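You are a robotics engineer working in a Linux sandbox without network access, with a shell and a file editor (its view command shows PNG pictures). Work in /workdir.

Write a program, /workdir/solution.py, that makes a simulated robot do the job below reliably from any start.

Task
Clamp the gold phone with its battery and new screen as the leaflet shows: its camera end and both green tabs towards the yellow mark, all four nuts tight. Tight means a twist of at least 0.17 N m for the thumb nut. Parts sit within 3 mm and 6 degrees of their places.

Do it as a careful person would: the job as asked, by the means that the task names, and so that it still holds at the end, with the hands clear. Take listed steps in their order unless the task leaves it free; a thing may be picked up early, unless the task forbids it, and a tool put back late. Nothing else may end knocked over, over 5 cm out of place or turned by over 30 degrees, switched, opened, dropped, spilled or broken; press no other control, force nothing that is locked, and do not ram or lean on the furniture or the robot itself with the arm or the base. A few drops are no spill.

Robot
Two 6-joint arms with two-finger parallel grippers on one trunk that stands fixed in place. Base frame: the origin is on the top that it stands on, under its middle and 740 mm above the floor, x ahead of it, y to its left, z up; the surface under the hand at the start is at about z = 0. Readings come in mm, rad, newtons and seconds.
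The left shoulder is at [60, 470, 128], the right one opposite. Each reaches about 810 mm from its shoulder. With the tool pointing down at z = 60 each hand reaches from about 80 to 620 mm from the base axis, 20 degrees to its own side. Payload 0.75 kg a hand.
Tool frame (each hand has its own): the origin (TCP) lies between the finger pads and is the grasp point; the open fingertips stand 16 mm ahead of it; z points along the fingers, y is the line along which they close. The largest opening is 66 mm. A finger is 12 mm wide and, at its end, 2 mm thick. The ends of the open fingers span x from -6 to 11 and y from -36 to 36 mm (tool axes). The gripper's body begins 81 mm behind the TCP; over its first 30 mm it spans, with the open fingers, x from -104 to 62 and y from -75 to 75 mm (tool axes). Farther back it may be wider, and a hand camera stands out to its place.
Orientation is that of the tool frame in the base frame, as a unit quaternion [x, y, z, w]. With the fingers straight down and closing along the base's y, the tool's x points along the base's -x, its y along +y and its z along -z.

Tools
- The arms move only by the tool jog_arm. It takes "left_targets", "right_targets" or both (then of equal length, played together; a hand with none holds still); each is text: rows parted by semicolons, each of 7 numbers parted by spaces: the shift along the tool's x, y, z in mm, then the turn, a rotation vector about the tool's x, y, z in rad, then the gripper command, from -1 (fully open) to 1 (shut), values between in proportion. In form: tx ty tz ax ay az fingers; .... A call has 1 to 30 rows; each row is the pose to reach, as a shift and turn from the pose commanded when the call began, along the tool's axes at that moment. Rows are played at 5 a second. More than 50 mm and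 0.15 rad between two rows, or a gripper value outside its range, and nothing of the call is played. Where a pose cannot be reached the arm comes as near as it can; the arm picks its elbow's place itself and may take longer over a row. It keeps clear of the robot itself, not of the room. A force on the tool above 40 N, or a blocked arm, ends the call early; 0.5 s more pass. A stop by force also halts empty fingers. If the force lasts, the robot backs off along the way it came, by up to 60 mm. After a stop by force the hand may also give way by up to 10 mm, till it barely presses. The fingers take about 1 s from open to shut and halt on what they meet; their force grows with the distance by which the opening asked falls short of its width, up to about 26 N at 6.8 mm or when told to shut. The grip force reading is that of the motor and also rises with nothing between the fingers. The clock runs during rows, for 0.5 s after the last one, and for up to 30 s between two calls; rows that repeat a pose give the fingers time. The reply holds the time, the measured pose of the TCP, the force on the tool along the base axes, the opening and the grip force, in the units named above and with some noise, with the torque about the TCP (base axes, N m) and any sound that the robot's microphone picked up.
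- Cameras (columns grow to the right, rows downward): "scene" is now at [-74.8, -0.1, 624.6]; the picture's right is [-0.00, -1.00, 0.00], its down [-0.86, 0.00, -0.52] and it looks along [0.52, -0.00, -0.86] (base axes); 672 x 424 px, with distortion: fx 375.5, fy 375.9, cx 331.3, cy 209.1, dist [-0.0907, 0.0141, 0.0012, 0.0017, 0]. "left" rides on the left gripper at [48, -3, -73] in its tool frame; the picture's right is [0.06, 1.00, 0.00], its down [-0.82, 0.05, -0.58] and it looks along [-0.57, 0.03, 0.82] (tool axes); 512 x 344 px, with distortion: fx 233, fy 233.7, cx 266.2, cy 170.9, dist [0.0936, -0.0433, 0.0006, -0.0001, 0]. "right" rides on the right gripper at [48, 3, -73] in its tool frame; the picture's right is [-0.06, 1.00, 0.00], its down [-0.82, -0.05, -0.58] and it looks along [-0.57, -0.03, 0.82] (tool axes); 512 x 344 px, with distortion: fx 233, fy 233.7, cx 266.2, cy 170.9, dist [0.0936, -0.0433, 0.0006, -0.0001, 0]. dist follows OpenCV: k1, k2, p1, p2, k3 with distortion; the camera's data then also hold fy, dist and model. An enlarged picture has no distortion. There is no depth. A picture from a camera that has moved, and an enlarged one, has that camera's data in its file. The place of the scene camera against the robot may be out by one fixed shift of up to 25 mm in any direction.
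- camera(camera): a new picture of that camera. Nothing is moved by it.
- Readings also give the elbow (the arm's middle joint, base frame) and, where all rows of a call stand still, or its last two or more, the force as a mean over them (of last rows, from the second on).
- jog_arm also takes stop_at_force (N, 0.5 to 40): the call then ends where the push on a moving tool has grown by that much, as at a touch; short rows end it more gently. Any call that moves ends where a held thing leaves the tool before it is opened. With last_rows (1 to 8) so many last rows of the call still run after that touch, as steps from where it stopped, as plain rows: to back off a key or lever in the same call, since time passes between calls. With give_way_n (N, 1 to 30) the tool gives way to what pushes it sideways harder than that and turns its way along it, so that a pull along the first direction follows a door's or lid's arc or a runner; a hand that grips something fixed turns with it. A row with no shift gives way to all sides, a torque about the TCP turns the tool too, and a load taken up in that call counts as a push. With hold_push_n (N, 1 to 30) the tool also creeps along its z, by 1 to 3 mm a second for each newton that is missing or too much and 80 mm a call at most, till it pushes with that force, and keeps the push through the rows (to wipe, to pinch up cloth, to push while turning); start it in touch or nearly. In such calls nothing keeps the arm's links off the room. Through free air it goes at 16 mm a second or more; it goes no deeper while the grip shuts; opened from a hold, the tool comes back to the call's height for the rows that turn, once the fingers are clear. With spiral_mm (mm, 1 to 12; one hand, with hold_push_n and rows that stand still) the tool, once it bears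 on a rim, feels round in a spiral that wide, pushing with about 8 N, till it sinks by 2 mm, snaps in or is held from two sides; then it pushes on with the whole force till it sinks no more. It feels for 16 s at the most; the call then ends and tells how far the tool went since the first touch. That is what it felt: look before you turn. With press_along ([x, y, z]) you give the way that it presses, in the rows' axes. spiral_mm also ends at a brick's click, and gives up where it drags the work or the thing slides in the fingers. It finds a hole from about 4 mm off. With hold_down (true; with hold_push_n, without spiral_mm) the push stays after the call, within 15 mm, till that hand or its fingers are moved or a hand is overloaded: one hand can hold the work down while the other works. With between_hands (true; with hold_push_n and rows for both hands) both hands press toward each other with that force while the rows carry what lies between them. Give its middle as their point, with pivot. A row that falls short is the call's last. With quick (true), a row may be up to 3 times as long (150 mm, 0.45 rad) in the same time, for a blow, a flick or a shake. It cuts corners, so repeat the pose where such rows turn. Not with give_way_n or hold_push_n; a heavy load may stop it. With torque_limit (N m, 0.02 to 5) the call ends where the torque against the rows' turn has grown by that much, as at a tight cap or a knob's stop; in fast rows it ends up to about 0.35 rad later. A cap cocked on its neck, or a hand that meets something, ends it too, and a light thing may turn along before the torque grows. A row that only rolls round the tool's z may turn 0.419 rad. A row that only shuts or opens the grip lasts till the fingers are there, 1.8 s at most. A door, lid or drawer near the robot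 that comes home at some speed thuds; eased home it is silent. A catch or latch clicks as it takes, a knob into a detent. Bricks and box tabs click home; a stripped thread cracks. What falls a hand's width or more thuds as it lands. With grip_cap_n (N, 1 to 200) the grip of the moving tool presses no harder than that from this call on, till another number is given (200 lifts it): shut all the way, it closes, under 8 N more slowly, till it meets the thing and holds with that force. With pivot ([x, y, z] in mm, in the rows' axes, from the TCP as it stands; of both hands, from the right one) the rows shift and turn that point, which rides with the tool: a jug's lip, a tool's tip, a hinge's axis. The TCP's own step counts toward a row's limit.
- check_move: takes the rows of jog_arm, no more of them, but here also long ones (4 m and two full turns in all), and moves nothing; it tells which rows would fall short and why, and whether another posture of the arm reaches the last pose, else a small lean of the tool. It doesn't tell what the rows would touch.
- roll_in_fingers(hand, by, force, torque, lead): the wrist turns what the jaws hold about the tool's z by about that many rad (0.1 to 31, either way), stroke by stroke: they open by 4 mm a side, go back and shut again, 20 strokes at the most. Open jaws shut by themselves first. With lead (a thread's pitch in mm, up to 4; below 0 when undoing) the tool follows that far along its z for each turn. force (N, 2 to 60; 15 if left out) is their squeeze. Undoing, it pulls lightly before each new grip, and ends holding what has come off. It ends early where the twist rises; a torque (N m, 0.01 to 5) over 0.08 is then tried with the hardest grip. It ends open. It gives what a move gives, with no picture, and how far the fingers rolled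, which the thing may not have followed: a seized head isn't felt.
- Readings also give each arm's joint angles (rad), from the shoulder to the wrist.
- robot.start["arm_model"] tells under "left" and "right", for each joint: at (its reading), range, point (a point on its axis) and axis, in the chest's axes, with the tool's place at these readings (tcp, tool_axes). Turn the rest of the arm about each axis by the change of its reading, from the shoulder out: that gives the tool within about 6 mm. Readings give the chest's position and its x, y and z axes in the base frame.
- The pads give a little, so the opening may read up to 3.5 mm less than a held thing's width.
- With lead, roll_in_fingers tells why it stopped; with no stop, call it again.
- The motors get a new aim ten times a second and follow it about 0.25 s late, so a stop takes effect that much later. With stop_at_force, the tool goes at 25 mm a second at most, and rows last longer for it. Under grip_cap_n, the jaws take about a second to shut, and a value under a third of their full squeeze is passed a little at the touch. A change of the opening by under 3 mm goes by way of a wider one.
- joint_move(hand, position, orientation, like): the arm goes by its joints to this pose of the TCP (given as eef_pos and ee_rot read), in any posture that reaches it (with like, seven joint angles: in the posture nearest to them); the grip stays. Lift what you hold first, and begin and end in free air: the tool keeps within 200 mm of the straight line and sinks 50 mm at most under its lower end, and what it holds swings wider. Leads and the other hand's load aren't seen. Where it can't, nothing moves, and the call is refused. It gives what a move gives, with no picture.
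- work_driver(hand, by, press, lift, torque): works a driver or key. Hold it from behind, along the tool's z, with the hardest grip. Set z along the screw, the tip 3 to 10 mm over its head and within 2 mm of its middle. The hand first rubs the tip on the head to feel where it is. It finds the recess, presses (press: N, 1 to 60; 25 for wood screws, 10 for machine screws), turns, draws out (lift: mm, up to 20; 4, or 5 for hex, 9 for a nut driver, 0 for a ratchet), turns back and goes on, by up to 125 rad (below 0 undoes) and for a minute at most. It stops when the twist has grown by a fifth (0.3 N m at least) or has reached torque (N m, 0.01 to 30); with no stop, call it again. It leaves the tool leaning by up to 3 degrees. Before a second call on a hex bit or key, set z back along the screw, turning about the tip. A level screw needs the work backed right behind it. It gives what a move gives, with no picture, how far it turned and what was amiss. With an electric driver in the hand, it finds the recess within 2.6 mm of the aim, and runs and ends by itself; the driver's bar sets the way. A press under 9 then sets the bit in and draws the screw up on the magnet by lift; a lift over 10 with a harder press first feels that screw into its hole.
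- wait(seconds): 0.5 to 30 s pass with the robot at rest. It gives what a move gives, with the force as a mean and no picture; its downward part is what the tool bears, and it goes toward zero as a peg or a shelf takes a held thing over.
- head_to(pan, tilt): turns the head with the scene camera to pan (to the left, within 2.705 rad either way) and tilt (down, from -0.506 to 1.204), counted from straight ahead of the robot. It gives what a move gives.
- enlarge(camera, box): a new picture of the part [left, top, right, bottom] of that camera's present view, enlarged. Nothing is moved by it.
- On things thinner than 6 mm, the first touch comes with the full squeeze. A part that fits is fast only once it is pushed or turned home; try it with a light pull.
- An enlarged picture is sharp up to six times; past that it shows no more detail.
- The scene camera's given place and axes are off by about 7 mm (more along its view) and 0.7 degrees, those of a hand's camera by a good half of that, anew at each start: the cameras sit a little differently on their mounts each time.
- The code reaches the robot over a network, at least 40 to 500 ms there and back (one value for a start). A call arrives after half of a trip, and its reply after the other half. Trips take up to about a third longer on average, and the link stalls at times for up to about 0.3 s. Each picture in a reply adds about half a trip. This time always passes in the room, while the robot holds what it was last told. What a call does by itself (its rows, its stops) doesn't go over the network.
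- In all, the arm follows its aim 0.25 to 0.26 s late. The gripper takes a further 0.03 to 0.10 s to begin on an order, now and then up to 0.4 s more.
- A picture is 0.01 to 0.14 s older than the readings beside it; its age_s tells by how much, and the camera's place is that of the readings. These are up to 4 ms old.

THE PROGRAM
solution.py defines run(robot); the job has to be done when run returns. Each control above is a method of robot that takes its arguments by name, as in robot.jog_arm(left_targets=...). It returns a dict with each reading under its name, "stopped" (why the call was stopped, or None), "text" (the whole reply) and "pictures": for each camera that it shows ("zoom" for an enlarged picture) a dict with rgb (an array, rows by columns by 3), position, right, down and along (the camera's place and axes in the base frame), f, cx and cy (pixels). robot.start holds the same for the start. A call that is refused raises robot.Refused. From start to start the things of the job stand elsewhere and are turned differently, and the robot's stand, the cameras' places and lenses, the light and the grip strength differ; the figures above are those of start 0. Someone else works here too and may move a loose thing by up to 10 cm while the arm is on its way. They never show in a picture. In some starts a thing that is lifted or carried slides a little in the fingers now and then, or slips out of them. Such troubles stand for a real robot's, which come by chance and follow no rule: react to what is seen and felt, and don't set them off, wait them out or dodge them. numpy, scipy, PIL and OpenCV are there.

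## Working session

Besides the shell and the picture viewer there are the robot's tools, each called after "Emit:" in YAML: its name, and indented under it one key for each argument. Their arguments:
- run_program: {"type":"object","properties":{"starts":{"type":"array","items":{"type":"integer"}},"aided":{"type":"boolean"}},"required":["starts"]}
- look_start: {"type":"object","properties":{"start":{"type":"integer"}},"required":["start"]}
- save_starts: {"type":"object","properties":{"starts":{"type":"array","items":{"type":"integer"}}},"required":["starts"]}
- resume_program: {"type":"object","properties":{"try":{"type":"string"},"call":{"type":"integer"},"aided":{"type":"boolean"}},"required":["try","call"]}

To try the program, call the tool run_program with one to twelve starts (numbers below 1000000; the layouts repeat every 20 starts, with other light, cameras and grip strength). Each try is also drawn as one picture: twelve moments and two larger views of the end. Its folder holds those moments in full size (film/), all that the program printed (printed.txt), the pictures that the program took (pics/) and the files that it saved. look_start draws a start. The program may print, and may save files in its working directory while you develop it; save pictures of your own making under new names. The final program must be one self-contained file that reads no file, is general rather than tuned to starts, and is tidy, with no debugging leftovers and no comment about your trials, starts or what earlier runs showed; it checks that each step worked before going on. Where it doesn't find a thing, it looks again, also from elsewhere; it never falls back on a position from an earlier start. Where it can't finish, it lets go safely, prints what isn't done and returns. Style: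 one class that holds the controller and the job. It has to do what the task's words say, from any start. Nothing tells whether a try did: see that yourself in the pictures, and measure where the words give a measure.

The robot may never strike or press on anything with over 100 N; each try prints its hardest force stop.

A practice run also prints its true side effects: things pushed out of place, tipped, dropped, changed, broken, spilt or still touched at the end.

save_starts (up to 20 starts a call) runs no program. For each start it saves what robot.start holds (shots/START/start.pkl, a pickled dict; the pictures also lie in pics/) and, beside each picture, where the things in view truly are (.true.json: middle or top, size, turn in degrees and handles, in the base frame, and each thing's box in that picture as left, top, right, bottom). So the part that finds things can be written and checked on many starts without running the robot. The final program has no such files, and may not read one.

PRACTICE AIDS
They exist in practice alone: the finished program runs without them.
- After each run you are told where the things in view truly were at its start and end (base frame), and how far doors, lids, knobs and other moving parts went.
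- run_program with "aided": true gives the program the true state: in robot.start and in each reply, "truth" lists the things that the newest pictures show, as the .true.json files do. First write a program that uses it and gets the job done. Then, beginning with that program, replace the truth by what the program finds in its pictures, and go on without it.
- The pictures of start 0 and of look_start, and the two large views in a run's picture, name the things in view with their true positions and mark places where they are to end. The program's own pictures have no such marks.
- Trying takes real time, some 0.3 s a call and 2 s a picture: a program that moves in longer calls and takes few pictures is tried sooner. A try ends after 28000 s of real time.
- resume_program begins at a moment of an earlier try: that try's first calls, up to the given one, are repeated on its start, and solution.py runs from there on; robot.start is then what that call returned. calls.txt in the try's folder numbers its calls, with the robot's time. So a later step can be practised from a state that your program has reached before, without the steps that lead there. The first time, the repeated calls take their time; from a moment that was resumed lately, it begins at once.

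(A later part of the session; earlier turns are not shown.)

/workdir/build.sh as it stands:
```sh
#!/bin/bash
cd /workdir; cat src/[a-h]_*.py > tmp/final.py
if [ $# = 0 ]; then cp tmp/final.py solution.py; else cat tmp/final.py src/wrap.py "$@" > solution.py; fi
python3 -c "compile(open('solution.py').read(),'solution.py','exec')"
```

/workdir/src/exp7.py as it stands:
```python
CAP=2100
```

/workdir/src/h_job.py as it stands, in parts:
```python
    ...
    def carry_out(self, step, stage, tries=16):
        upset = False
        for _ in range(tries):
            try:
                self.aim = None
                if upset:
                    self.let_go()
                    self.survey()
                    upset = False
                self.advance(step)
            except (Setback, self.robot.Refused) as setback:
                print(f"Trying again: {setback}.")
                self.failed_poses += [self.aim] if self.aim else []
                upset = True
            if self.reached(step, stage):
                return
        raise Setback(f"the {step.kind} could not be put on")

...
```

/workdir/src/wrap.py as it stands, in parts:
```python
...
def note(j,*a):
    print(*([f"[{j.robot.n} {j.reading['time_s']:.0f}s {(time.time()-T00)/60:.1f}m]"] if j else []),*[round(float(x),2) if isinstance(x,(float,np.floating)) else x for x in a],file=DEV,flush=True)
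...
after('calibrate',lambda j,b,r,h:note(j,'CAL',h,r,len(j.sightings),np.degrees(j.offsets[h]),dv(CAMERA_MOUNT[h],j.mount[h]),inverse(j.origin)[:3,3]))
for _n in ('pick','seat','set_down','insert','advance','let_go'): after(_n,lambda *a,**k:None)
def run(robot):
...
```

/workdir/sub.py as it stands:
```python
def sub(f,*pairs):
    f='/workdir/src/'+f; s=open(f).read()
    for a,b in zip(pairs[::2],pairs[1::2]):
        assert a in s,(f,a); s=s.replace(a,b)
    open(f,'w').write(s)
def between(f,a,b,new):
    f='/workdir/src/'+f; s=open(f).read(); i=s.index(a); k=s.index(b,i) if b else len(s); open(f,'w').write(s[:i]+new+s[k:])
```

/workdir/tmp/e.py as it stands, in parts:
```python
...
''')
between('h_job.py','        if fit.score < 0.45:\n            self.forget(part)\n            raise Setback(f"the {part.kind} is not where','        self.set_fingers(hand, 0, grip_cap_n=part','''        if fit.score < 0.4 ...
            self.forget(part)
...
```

```bash
cd /workdir && cat src/a_core.py src/b_shapes.py; sed -n 250,400p src/e_control.py
```

```text
"""Assemble the screen clamp round the gold phone, step by step as its leaflet shows.

Lengths are in mm and angles in rad. Poses are 4x4 matrices in the work frame: its origin is on
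the table under the middle of the clamp, y points to the yellow mark and z up. Things are located
by fitting their edges to pictures; the same fits on the clamp calibrate the arms.
"""
from contextlib import suppress
from functools import lru_cache, partial
from itertools import product
from types import SimpleNamespace as Record

import cv2
import numpy as np
from scipy.optimize import least_squares
from scipy.spatial import ConvexHull
from scipy.spatial.transform import Rotation

# ---------------------------------------------------------------- poses

DEG = np.pi / 180
UP = np.array([0.0, 0.0, 1.0])


def rot_x(a):
    c, s = np.cos(a), np.sin(a)
    return np.array([[1, 0, 0], [0, c, -s], [0, s, c]])


def rot_y(a):
    c, s = np.cos(a), np.sin(a)
    return np.array([[c, 0, s], [0, 1, 0], [-s, 0, c]])


def rot_z(a):
    c, s = np.cos(a), np.sin(a)
    return np.array([[c, -s, 0], [s, c, 0], [0, 0, 1]])


def rot(vector):
    return Rotation.from_rotvec(vector).as_matrix()


def rotvec(matrix):
    return Rotation.from_matrix(matrix).as_rotvec()


def pose(place=(0, 0, 0), turn=np.eye(3)):
    result = np.eye(4)
    result[:3, :3], result[:3, 3] = turn, place
    return result


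def inverse(T):
    return pose(-T[:3, :3].T @ T[:3, 3], T[:3, :3].T)


def apply(T, points):
    return np.asarray(points, float) @ T[:3, :3].T + T[:3, 3]


def twist(x):
    return pose(x[:3], rot(x[3:]))


def untwist(T):
    return np.r_[T[:3, 3], rotvec(T[:3, :3])]


def deviation(T, other, axes=np.eye(3)):
    """The shift and turn from one pose to the other, along and about these axes."""
    return np.r_[(other[:3, 3] - T[:3, 3]) @ axes, rotvec(other[:3, :3] @ T[:3, :3].T) @ axes]


def displaced(T, change, axes=np.eye(3)):
    return pose(T[:3, 3] + axes @ change[:3], rot(axes @ change[3:]) @ T[:3, :3])


def raised(T, height):
    return pose((0, 0, height)) @ T


def backed(T, height):
    """A tool pose drawn back upward, but not along the line on which its fingers close."""
    return pose(height * unit(UP - T[:3, 1] * T[2, 1])) @ T


def flattened(T):
    return pose(T[:3, 3] * (1, 1, 0), rot_z(np.arctan2(T[1, 0], T[0, 0])))


def unit(vector):
    return vector / (np.linalg.norm(vector, axis=-1, keepdims=True) + 1e-12)


def angle_between(a, b):
    return np.arccos(np.clip(unit(a) @ unit(b), -1, 1))


def swing(a, b):
    """The smallest rotation that takes direction a to direction b."""
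    return rot(unit(np.cross(a, b)) * angle_between(a, b))


def pointing_down(yaw=0.0, lean=0.0):
    """A tool orientation, leaning about the line along which the fingers close."""
    return rot_z(yaw) @ rot_y(lean + np.pi)


def turns(count):
    return [rot_z(2 * np.pi * k / count) for k in range(count)]


# ---------------------------------------------------------------- the arms

HANDS = ("left", "right")
SIDE = {"left": -1, "right": 1}
SHOULDER = {"left": np.array([60.0, 470.0, 128.0]), "right": np.array([60.0, -470.0, 128.0])}
UPPER_ARM, FOREARM, HAND_LENGTH = np.array([59.55, 0.0, 300.0]), 300.0, 199.8
ELBOW_STRAIGHT = np.arctan2(UPPER_ARM[0], UPPER_ARM[2])
JOINT_LOW = np.array([-2.9, -1.7, ELBOW_STRAIGHT + 0.13, -2.0, 0.25, -2.9])
JOINT_HIGH = np.array([2.9, 1.15, 2.95, 2.0, 2.12, 2.9])
TIP, MAX_GAP = 16.0, 66.0
CAMERA_MOUNT = {"left": pose((47.7, -2.9, -73.0), rot((-0.4905, -0.4615, 1.4596))),
                "right": pose((47.7, 2.8, -73.8), rot((-0.4692, -0.4980, 1.5743)))}


def forward(hand, q):
    """The tool's pose in the base frame at these joint angles."""
    s = SIDE[hand]
    upper = rot_z(s * q[0]) @ rot_y(q[1])
    fore = upper @ rot_y(q[2])
    tool = fore @ rot_z(s * q[3]) @ rot_y(q[4]) @ rot_z(s * q[5])
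    return pose(SHOULDER[hand] + upper @ UPPER_ARM + fore[:, 2] * FOREARM + tool[:, 2] * HAND_LENGTH, tool)


def solve_joints(hand, T):
    """Joint angles with the elbow up for a tool pose in the base frame; None if out of reach."""
    s = SIDE[hand]
    wrist = T[:3, 3] - T[:3, 2] * HAND_LENGTH - SHOULDER[hand]
    upper = np.linalg.norm(UPPER_ARM)
    cosine = (wrist @ wrist - upper ** 2 - FOREARM ** 2) / (2 * upper * FOREARM)
    if abs(cosine) > 1:
        return None
    bend, heading = np.arccos(cosine), np.arctan2(wrist[1], wrist[0])
    shoulder = (np.arctan2(np.hypot(*wrist[:2]), wrist[2]) - ELBOW_STRAIGHT
                - np.arctan2(FOREARM * np.sin(bend), upper + FOREARM * cosine))
    elbow = bend + ELBOW_STRAIGHT
    M = (rot_z(heading) @ rot_y(shoulder + elbow)).T @ T[:3, :3]
    return np.array([s * heading, shoulder, elbow, s * np.arctan2(M[1, 2], M[0, 2]),
                     np.arccos(np.clip(M[2, 2], -1, 1)), s * np.arctan2(M[2, 1], -M[2, 0])])


def within_reach(hand, T, reach=598.0):
    """The pose, drawn level towards the shoulder as far as it takes to reach it."""
    wrist = T[:3, 3] - T[:3, 2] * HAND_LENGTH - SHOULDER[hand]
    excess = np.hypot(*wrist[:2]) - np.sqrt(max(reach ** 2 - wrist[2] ** 2, 0))
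    return pose(-max(excess, 0) * unit(wrist * (1, 1, 0))) @ T


def sag_and_play(q):
    """How far each joint sags under the arm's weight, and how far it trails a command that moves."""
    pitch = q[1] + q[2]
    elbow = 3.67 * np.sin(pitch) + 0.8 * (np.sin(pitch) * np.cos(q[4]) + np.cos(pitch) * np.sin(q[4]) * np.cos(q[3]))
    shoulder = elbow + 6.78 * np.sin(q[1] + ELBOW_STRAIGHT)
    return (np.array([0, 2.55 * shoulder, 2.8 * elbow, 0, 0, 0]) * 1e-3,
            np.array([6, 3 + 1.3 * abs(shoulder), 9.5, 4, 3, 7]) * 1e-3)


# ---------------------------------------------------------------- shapes
# An edge sample is a row: point, tangent, the normals of its two faces (the second one points
# out of the outline) and its polarity (1: brighter inside the outline, -1: darker, 0: either).
# A solid is convex: rows of face normal and offset, negative inside.

def rectangle(a, b, radius=0.0, centre=(0, 0)):
    steps = np.linspace(0, 1, 4) if radius else [0]
    return np.array([(sx * (a - radius) + radius * np.cos((k + t) * np.pi / 2),
                      sy * (b - radius) + radius * np.sin((k + t) * np.pi / 2))
                     for k, (sx, sy) in enumerate(((1, 1), (-1, 1), (-1, -1), (1, -1)))
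                     for t in steps]) + centre


def circle(radius, centre=(0, 0), count=24):
    t = np.arange(count) * 2 * np.pi / count
    return radius / np.cos(np.pi / count) * np.c_[np.cos(t), np.sin(t)] + centre


def line(a, b, face, outward, step, polarity=0):
    a, b = np.array(a, float), np.array(b, float)
    count = max(1, round(np.linalg.norm(b - a) / step))
    return [[*(a + (b - a) * (i + 0.5) / count), *unit(b - a), *face, *outward, polarity]
            for i in range(count)]


def rim(outline, z, up, step=np.inf, polarity=0, flat=False):
    """Edge samples round a level outline: a face's border or, if flat, a pattern on a face."""
    rows = []
    for a, b in zip(outline, np.roll(outline, -1, 0)):
        outward = unit(np.array([b[1] - a[1], a[0] - b[0], 0.0])) * (0.05 if flat else 1)
        rows += line((*a, z), (*b, z), (0, 0, up), outward, step, polarity)
    return rows


def uprights(outline, z0, z1, step):
    rows = []
    for before, corner, after in zip(np.roll(outline, 1, 0), outline, np.roll(outline, -1, 0)):
        faces = [unit(np.array([d[1], -d[0], 0.0])) for d in (corner - before, after - corner)]
        rows += line((*corner, z0), (*corner, z1), *faces, step)
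    return rows


def prism(outline, z0, z1):
    return np.array([(*p, z) for p in outline for z in (z0, z1)])


def post(radius, z0, z1, centre=(0, 0)):
    return prism(circle(radius * 0.97, centre, 10), z0, z1)


def block(xs, ys, zs):
    return np.array(list(product(xs, ys, zs)), float)


def wire_frame(corners, step):
    """Points along the edges of a convex hull."""
    hull = ConvexHull(corners)
    points = [corners]
    for i, k in product(range(len(hull.simplices)), range(3)):
        other = hull.neighbors[i, k]
        if other > i and hull.equations[i, :3] @ hull.equations[other, :3] < 0.999:
            a, b = corners[np.delete(hull.simplices[i], k)]
            points.append(np.linspace(a, b, int(np.linalg.norm(b - a) / step) + 2)[1:-1])
    return np.vstack(points)


def make_shape(lumps, edges=(), tubes=(), spots=(), step=6, **more):
    """lumps: the corners of its convex pieces; tubes: its round walls; spots: marks that tell its
    sides apart, each a point, a plain point on the same face, the face's way up and a colour."""
    points = np.vstack([wire_frame(lump, step) for lump in lumps])
    return Record(solids=[np.unique(ConvexHull(lump).equations.round(5), axis=0) for lump in lumps],
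                  points=points, middle=(points.min(0) + points.max(0)) / 2,
                  edges=np.array(edges).reshape(-1, 13), tubes=tubes, spots=spots, **more)


def body(shape, T=np.eye(4)):
    """A shape's room when it stands at this pose."""
    points = apply(T, shape.points)
    normals = [solid[:, :3] @ T[:3, :3].T for solid in shape.solids]
    return Record(points=points, low=points.min(0), high=points.max(0),
                  solids=[np.c_[n, solid[:, 3] - n @ T[:3, 3]] for n, solid in zip(normals, shape.solids)])


def clearance(moving, others, enough):
    """The least distance between one body and the others, as far as it is less than enough."""
    least = enough
    for other in others:
        if (moving.low < other.high + least).all() and (other.low < moving.high + least).all():
            for a, b in ((moving, other), (other, moving)):
                near = a.points[((a.points > b.low - enough) & (a.points < b.high + enough)).all(1)]
                for solid in b.solids if len(near) else ():
                    least = min(least, (near @ solid[:, :3].T + solid[:, 3]).max(1).min())
    return least


def passage(points, ways, solid, grow=0.0):
    """Where the lines from the points along the ways enter and leave a solid, in lengths of the way."""
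    rate = ways @ solid[:, :3].T + 1e-9
    t = (grow - points @ solid[:, :3].T - solid[:, 3]) / rate
    return np.where(rate < 0, t, -np.inf).max(1), np.where(rate > 0, t, np.inf).min(1)


def height_above(points, bodies):
    """How far the points can sink together before one of them meets the table or a body."""
    least = points[:, 2].min()
    for other in bodies:
        if (points.min(0) < other.high)[:2].all() and (other.low < points.max(0))[:2].all():
            for solid in other.solids:
                enter, leave = passage(points, -UP, solid, -0.5)
                least = min(least, enter[enter < leave].min(initial=np.inf) - 0.5)
    return least


def finger_corner(gap, side, front, outer, height):
    return np.array([8.2 + 0.22 * height if front else -2 - 0.36 * height,
                     side * (gap / 2 + (1.75 + 0.38 * height if outer else 0.2 + 0.1 * height)), TIP - height])


@lru_cache(None)
def fingers(gap):
    lumps, edges = [], []
    for side in (1, -1):
        corner = partial(finger_corner, gap, side)
        lumps.append(np.array([corner(*which) for which in product((0, 1), (0, 1), (0, 68))]))
        root = ((20, 52), (27, 58.5), (29, 65), (22, 97), (-28, 97), (-28, 66), (-22, 52))
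        lumps.append(np.array([(x, side * (gap / 2 + y), TIP - h) for x, h in root for y in (4, 2 + 0.39 * h)]))
        edges += line(corner(1, 1, 1), corner(1, 1, 22), (1, 0, 0), (0, side, 0.38), 1, -1)
        edges += line(corner(0, 0, 1), corner(0, 0, 22), (0, -side, 0), (-1, 0, 0.36), 1, -1)
        edges += line(corner(0, 0, 0), corner(1, 0, 0), (0, -side, 0), UP, 1, -1)
    return make_shape(lumps, edges, step=4)


PALM = make_shape([block((-30, 36), (-75, 75), (-111, -72)), block((-38, 38), (-42, 42), (-230, -111)),
                   block((-106, -38), (-24, 24), (-125, -82)), block((30, 66), (-16, 16), (-100, -61))], step=12)

DARK, GREEN, YELLOW = (-0.58, -0.58, -0.58), (-0.7, 1.0, -0.3), (0.5, 0.5, -1.0)
TABLE_BLUE = (-0.27, 0.21, -0.19)
QUARTERS = ((-1, -1), (1, -1), (1, 1), (-1, 1))
RISER, PLATE_TOP, PIN_TOP, COLLAR_TOP, STUD_TOP = 8.0, 20.0, 31.9, 52.6, 82.7
STUDS = [(52.0 * u, 30.0 * v) for u, v in QUARTERS]


def clamp_shape():
    outline = rectangle(75, 100, 8)
    lumps, tubes = [prism(outline, 8, PLATE_TOP - 0.4)], []
    edges = rim(outline, 18.8, 1, 4, -1) + rim(outline, 9.1, -1, 4, -1)
    edges += rim(rectangle(14.2, 6.2, 0, (0, 89)), PLATE_TOP, 1, 2, 1, True)
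    for stud, (u, v) in zip(STUDS, QUARTERS):
        lumps += [post(7, PLATE_TOP, COLLAR_TOP, stud), post(3, COLLAR_TOP, STUD_TOP - 0.5, stud)]
        tubes += [(*stud, 7, PLATE_TOP, COLLAR_TOP), (*stud, 3, COLLAR_TOP, STUD_TOP - 1)]
        edges += rim(circle(7, stud, 14), COLLAR_TOP, 1) + rim(circle(2, stud, 8), STUD_TOP, 1)
        for pin in ((34.9 * u, 54.4 * v), (21.4 * u, 67.9 * v)):
            lumps.append(post(2.4, PLATE_TOP, PIN_TOP - 0.5, pin))
            edges += rim(circle(1.6, pin, 8), PIN_TOP, 1, polarity=1)
    return make_shape(lumps, edges, tubes, [((0, 89, PLATE_TOP), (0, -89, PLATE_TOP), 1, YELLOW)])


CLAMP = clamp_shape()
YELLOW_MARK = make_shape([prism(rectangle(16, 8, 0, (0, 89)), PLATE_TOP - 1, PLATE_TOP)])
BOARD = make_shape([prism(rectangle(144.6, 413.5), 0, 8)], rim(rectangle(144.6, 413.5), 8, 1, 10, 1), step=10)
LEAFLET_SHEET = rectangle(210.4, 150.5, 0, (0, 150.5))
LEAFLET = make_shape([prism(LEAFLET_SHEET, -6, 0)], rim(LEAFLET_SHEET, 0, 1, 8), step=15)
TRUNK = [make_shape([post(62, 0, 20), np.vstack([post(45, 20, 60), post(25, 330, 340, (-50, 0))])], step=20)] + [
    make_shape([post(115, 0, 25, SHOULDER[hand][:2]), post(70, 25, 190, SHOULDER[hand][:2])], step=20)
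    for hand in HANDS]


def walls_round(table):
    """Bodies that stand for whatever is beside and behind these points of the table."""
    (front, right, _), (back, left, _) = table.min(0) - 25, table.max(0) + 25
    spans = (((front, back), (right - 300, right), (0, 290)), ((front, back), (left, left + 300), (0, 290)),
             ((back, back + 300), (right, left), (0, 600)))
    return [body(make_shape([block(*span)], step=300)) for span in spans]

        if points is not None:
            lens = self.scene if camera == "scene" else make_view(self.robot.start["pictures"][camera], place)
            pixels = project(lens, points).clip(0, lens.size - 1)
            low, high = pixels.min(0), pixels.max(0)
            half = lens.size / 2 * max(*((high - low) / lens.size), magnification(lens, points.mean(0)) / 4.5, 1 / 6)
            if half[0] < 0.4 * lens.size[0]:
                middle = np.clip((low + high) / 2, half + 1, lens.size - half - 2)
                box = np.r_[middle - half, middle + half].round().astype(int).tolist()
                return make_view(self.call("enlarge", camera=camera, box=box)["pictures"]["zoom"], place, blockers)
        return make_view(self.call("camera", camera=camera)["pictures"][camera], place, blockers)

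    def find_clamp(self, pan, tilt):
        """Turn the head and find the clamp, a dark plate on a light board; that gives the scene camera's pose.
        The first time it also sets the work frame."""
        self.call("head_to", pan=pan, tilt=tilt)
        picture = self.call("camera", camera="scene")["pictures"]["scene"]
        self.scene = view = make_view(picture, self.origin @ stated_pose(picture))
        if self.board:
            places, headings = [self.clamp[:3, 3]], [self.clamp[:3, :3]]
        else:
            grid, headings = level_grid(range(160, 650, 5), range(-400, 400, 5), PLATE_TOP), turns(120)
            brightness = sample(view.image.max(2), project(view, grid))
            darkness = cv2.blur(brightness, (64, 64)) - cv2.GaussianBlur(brightness, (0, 0), 10)
            places = [place * (1, 1, 0) for place, _ in peaks(darkness, grid, 90, 4)]
        for place in places:
            close = self.look("scene", place + block((-130, 130), (-130, 130), (0, 60)), self)
            trials = [pose(place, turn) for turn in headings]
            fit = locate(close, CLAMP, trials, 90 if self.board else 50, 4, (30, 30, 25, 0.02, 0.02, 0.1), 8)
            if fit.merit > 0.6:
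                if not self.board:
                    self.origin = inverse(flattened(fit.pose)) @ self.origin
                view.camera = self.clamp @ inverse(fit.pose) @ view.camera
                return True
        return False

    def find_furniture(self):
        """Locate the board under the clamp and the leaflet that leans behind it."""
        view, ahead = self.scene, self.origin[:3, :3]
        board = locate(view, BOARD, [pose(turn=rot_z(a * DEG)) for a in range(-9, 10, 3)], 24, 1.5,
                       (30, 30, 1, 0.002, 0.002, 0.05))
        trials = [pose(ahead @ (160, 0, 4), ahead @ rot_z((a - 90) * DEG) @ rot_x(60 * DEG)) for a in (-6, 0, 6)]
        leaflet = locate(view, LEAFLET, trials, 30, 1.5, (30, 30, 2, 0.05, 0.05, 0.1))
        self.board = [body(BOARD, flattened(board.pose))]
        self.furniture = [body(LEAFLET, leaflet.pose)] + [body(shape, self.origin) for shape in TRUNK]
        return board.score > 0.4

    def viewpoints(self, hand, count, distance=130):
        """Tool poses, as unlike as can be, from which the hand's camera sees the clamp."""
        obstacles, options = self.obstacles(), []
        for turn, lean, tip in product(turns(12), (-35, -10, 15, 35), (-25, 0, 25)):
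            T = pose((0, 0, 30), turn @ pointing_down(0, lean * DEG) @ rot_x(tip * DEG)) @ pose((25, 0, -distance))
            q = self.angles(hand, T)
            if (q is not None and q[2] > 0.5 and q[4] > 0.5 and abs(q[5]) < 2.4
                    and all(clearance(piece, obstacles, 45) >= 45 for piece in self.hand_bodies(hand, T))):
                options.append((T, q * (2, 2, 1.5, 1, 1, 0.6)))
        chosen = [min(options, key=lambda option: option[0][2, 2] + abs(option[1][5]))]
        while len(chosen) < count:
            chosen.append(max(options, key=lambda option: min(np.linalg.norm(option[1] - q) for _, q in chosen)))
        return [T for T, _ in chosen[:1] + sorted(chosen[1:], key=lambda option: option[1][5])]

    def note_sighting(self, hand, view, fit, on_clamp):
        spread = np.linalg.inv(fit.information + 1e-3 * np.eye(6))
        spread += np.diag([0.25 if on_clamp else 0.1] * 3 + [1.5e-3] * 3) ** 2
        self.sightings.append(Record(hand=hand, q=self.joints(hand), on_clamp=on_clamp, axes=fit.pose[:3, :3].T,
                                     seen=inverse(fit.pose) @ view.camera,
                                     weight=np.linalg.cholesky(np.linalg.inv(spread)).T))
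        self.solve_errors()

    def calibrate(self, hand):
        """Look at the clamp from several sides to find the arm's and its camera's errors. In the mean of
        these pictures only the fingers are sharp, which tells where they are against the camera."""
        seen, pictures = 0, []
        for T in self.viewpoints(hand, 7):
            self.travel(hand, T, 40)
            view = self.look(hand)
            view.blockers = self.hand_bodies(hand, self.tool(hand), MAX_GAP - 8)[:1]
            trials = [pose((0, 0, z), rot_z(a * DEG)) for z in (-20, 0, 20) for a in (-8, -4, 0, 4, 8)]
            fit = locate(view, CLAMP, trials, 40 if seen else 75, 4, (30, 30, 30, 0.1, 0.1, 0.1))
            pictures.append(view.image)
            if fit.score > 0.5:
                self.note_sighting(hand, view, fit, True)
                seen += 1
        view.image, view.camera, view.blockers, view.slopes = np.mean(pictures, axis=0), self.mount[hand], [], {}
        trials = [pose((0, 0, z), rot_z(a * DEG)) for z in range(-6, 7, 3) for a in (-2, 0, 2)]
        fit = locate(view, fingers(MAX_GAP), trials, 16, 1.5, (6, 6, 6, 0.005, 0.005, 0.03), 8)
        self.note_sighting(hand, view, fit, False)
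        return seen >= 4 and fit.score > 0.5

    def solve_errors(self):
        """Fit the base's place, the joints' offsets and the cameras' mounts to all sightings."""
        expected = np.r_[40, 40, 1.2, 0.04, ([0.02, 0.015, 0.015, 0.04, 0.04, 0.04] + [6] * 3 + [0.008] * 3) * 2]
        start = pose(self.origin[:3, 3] * (1, 1, 0), self.origin[:3, :3])

        def residuals(x):
            self.origin = start @ pose(x[:3], rot_z(x[3]))
            for hand, errors in zip(HANDS, x[4:].reshape(2, 12)):
                self.offsets[hand], self.mount[hand] = errors[:6], displaced(CAMERA_MOUNT[hand], errors[6:])
            rows = [x / expected]
            for s in self.sightings:
                camera = self.tool(s.hand, s.q) @ self.mount[s.hand] if s.on_clamp else self.mount[s.hand]
                rows.append(s.weight @ deviation(np.eye(4), s.seen @ inverse(camera), s.axes))
            return np.concatenate(rows)

        residuals(least_squares(residuals, np.zeros(len(expected)), x_scale=expected, loss="soft_l1", f_scale=2).x)
        self.furniture[1:] = [body(shape, self.origin) for shape in TRUNK]
```

```bash
cd /workdir && python3 - <<'E'
from sub import sub
sub('h_job.py',
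"""        except (Setback, self.robot.Refused) as setback:
            print(f"Giving up: {setback}.")
""",
"""        except Exception as trouble:
            print(f"Giving up: {type(trouble).__name__}: {trouble}.")
""")
E
python3 - <<'E'
s=open('/workdir/src/wrap.py').read()
s=s.replace("for _n in ('pick',","""def told(name):
    old=getattr(ClampJob,name)
    def new(j,*a,**k):
        try: return old(j,*a,**k)
        except Setback: raise
        except Exception: note(j,traceback.format_exc()); raise
    setattr(ClampJob,name,new)
told('carry_out'); told('get_ready')
for _n in ('pick',""")
open('/workdir/src/wrap.py','w').write(s)
E
echo "CAP=2900" > src/exp7.py; ./build.sh src/exp7.py && (python3 -m tmp.mock runs/021_start17 1 2>&1 | tail -2 | cut -c1-200; python3 -m tmp.t8 2>&1 | tail -5 | cut -c1-50; python3 -m tmp.smoke runs/029_start86 2>&1 | tail -2 | cut -c1-200)
```

```text
The phone is clamped and all four nuts are tight.
362 654.8
2 True 2 True runs/027_start71 20 [-4.56  5.48  0.
2 True 2 True runs/027_start63 20 [0.73 0.77 0.   
2 True 2 True 15.582845687866211 26.86259433665949
 [   0.5    70.27]
 [   0.     12.5 ]]
[773 1608s 2.0m] END
```

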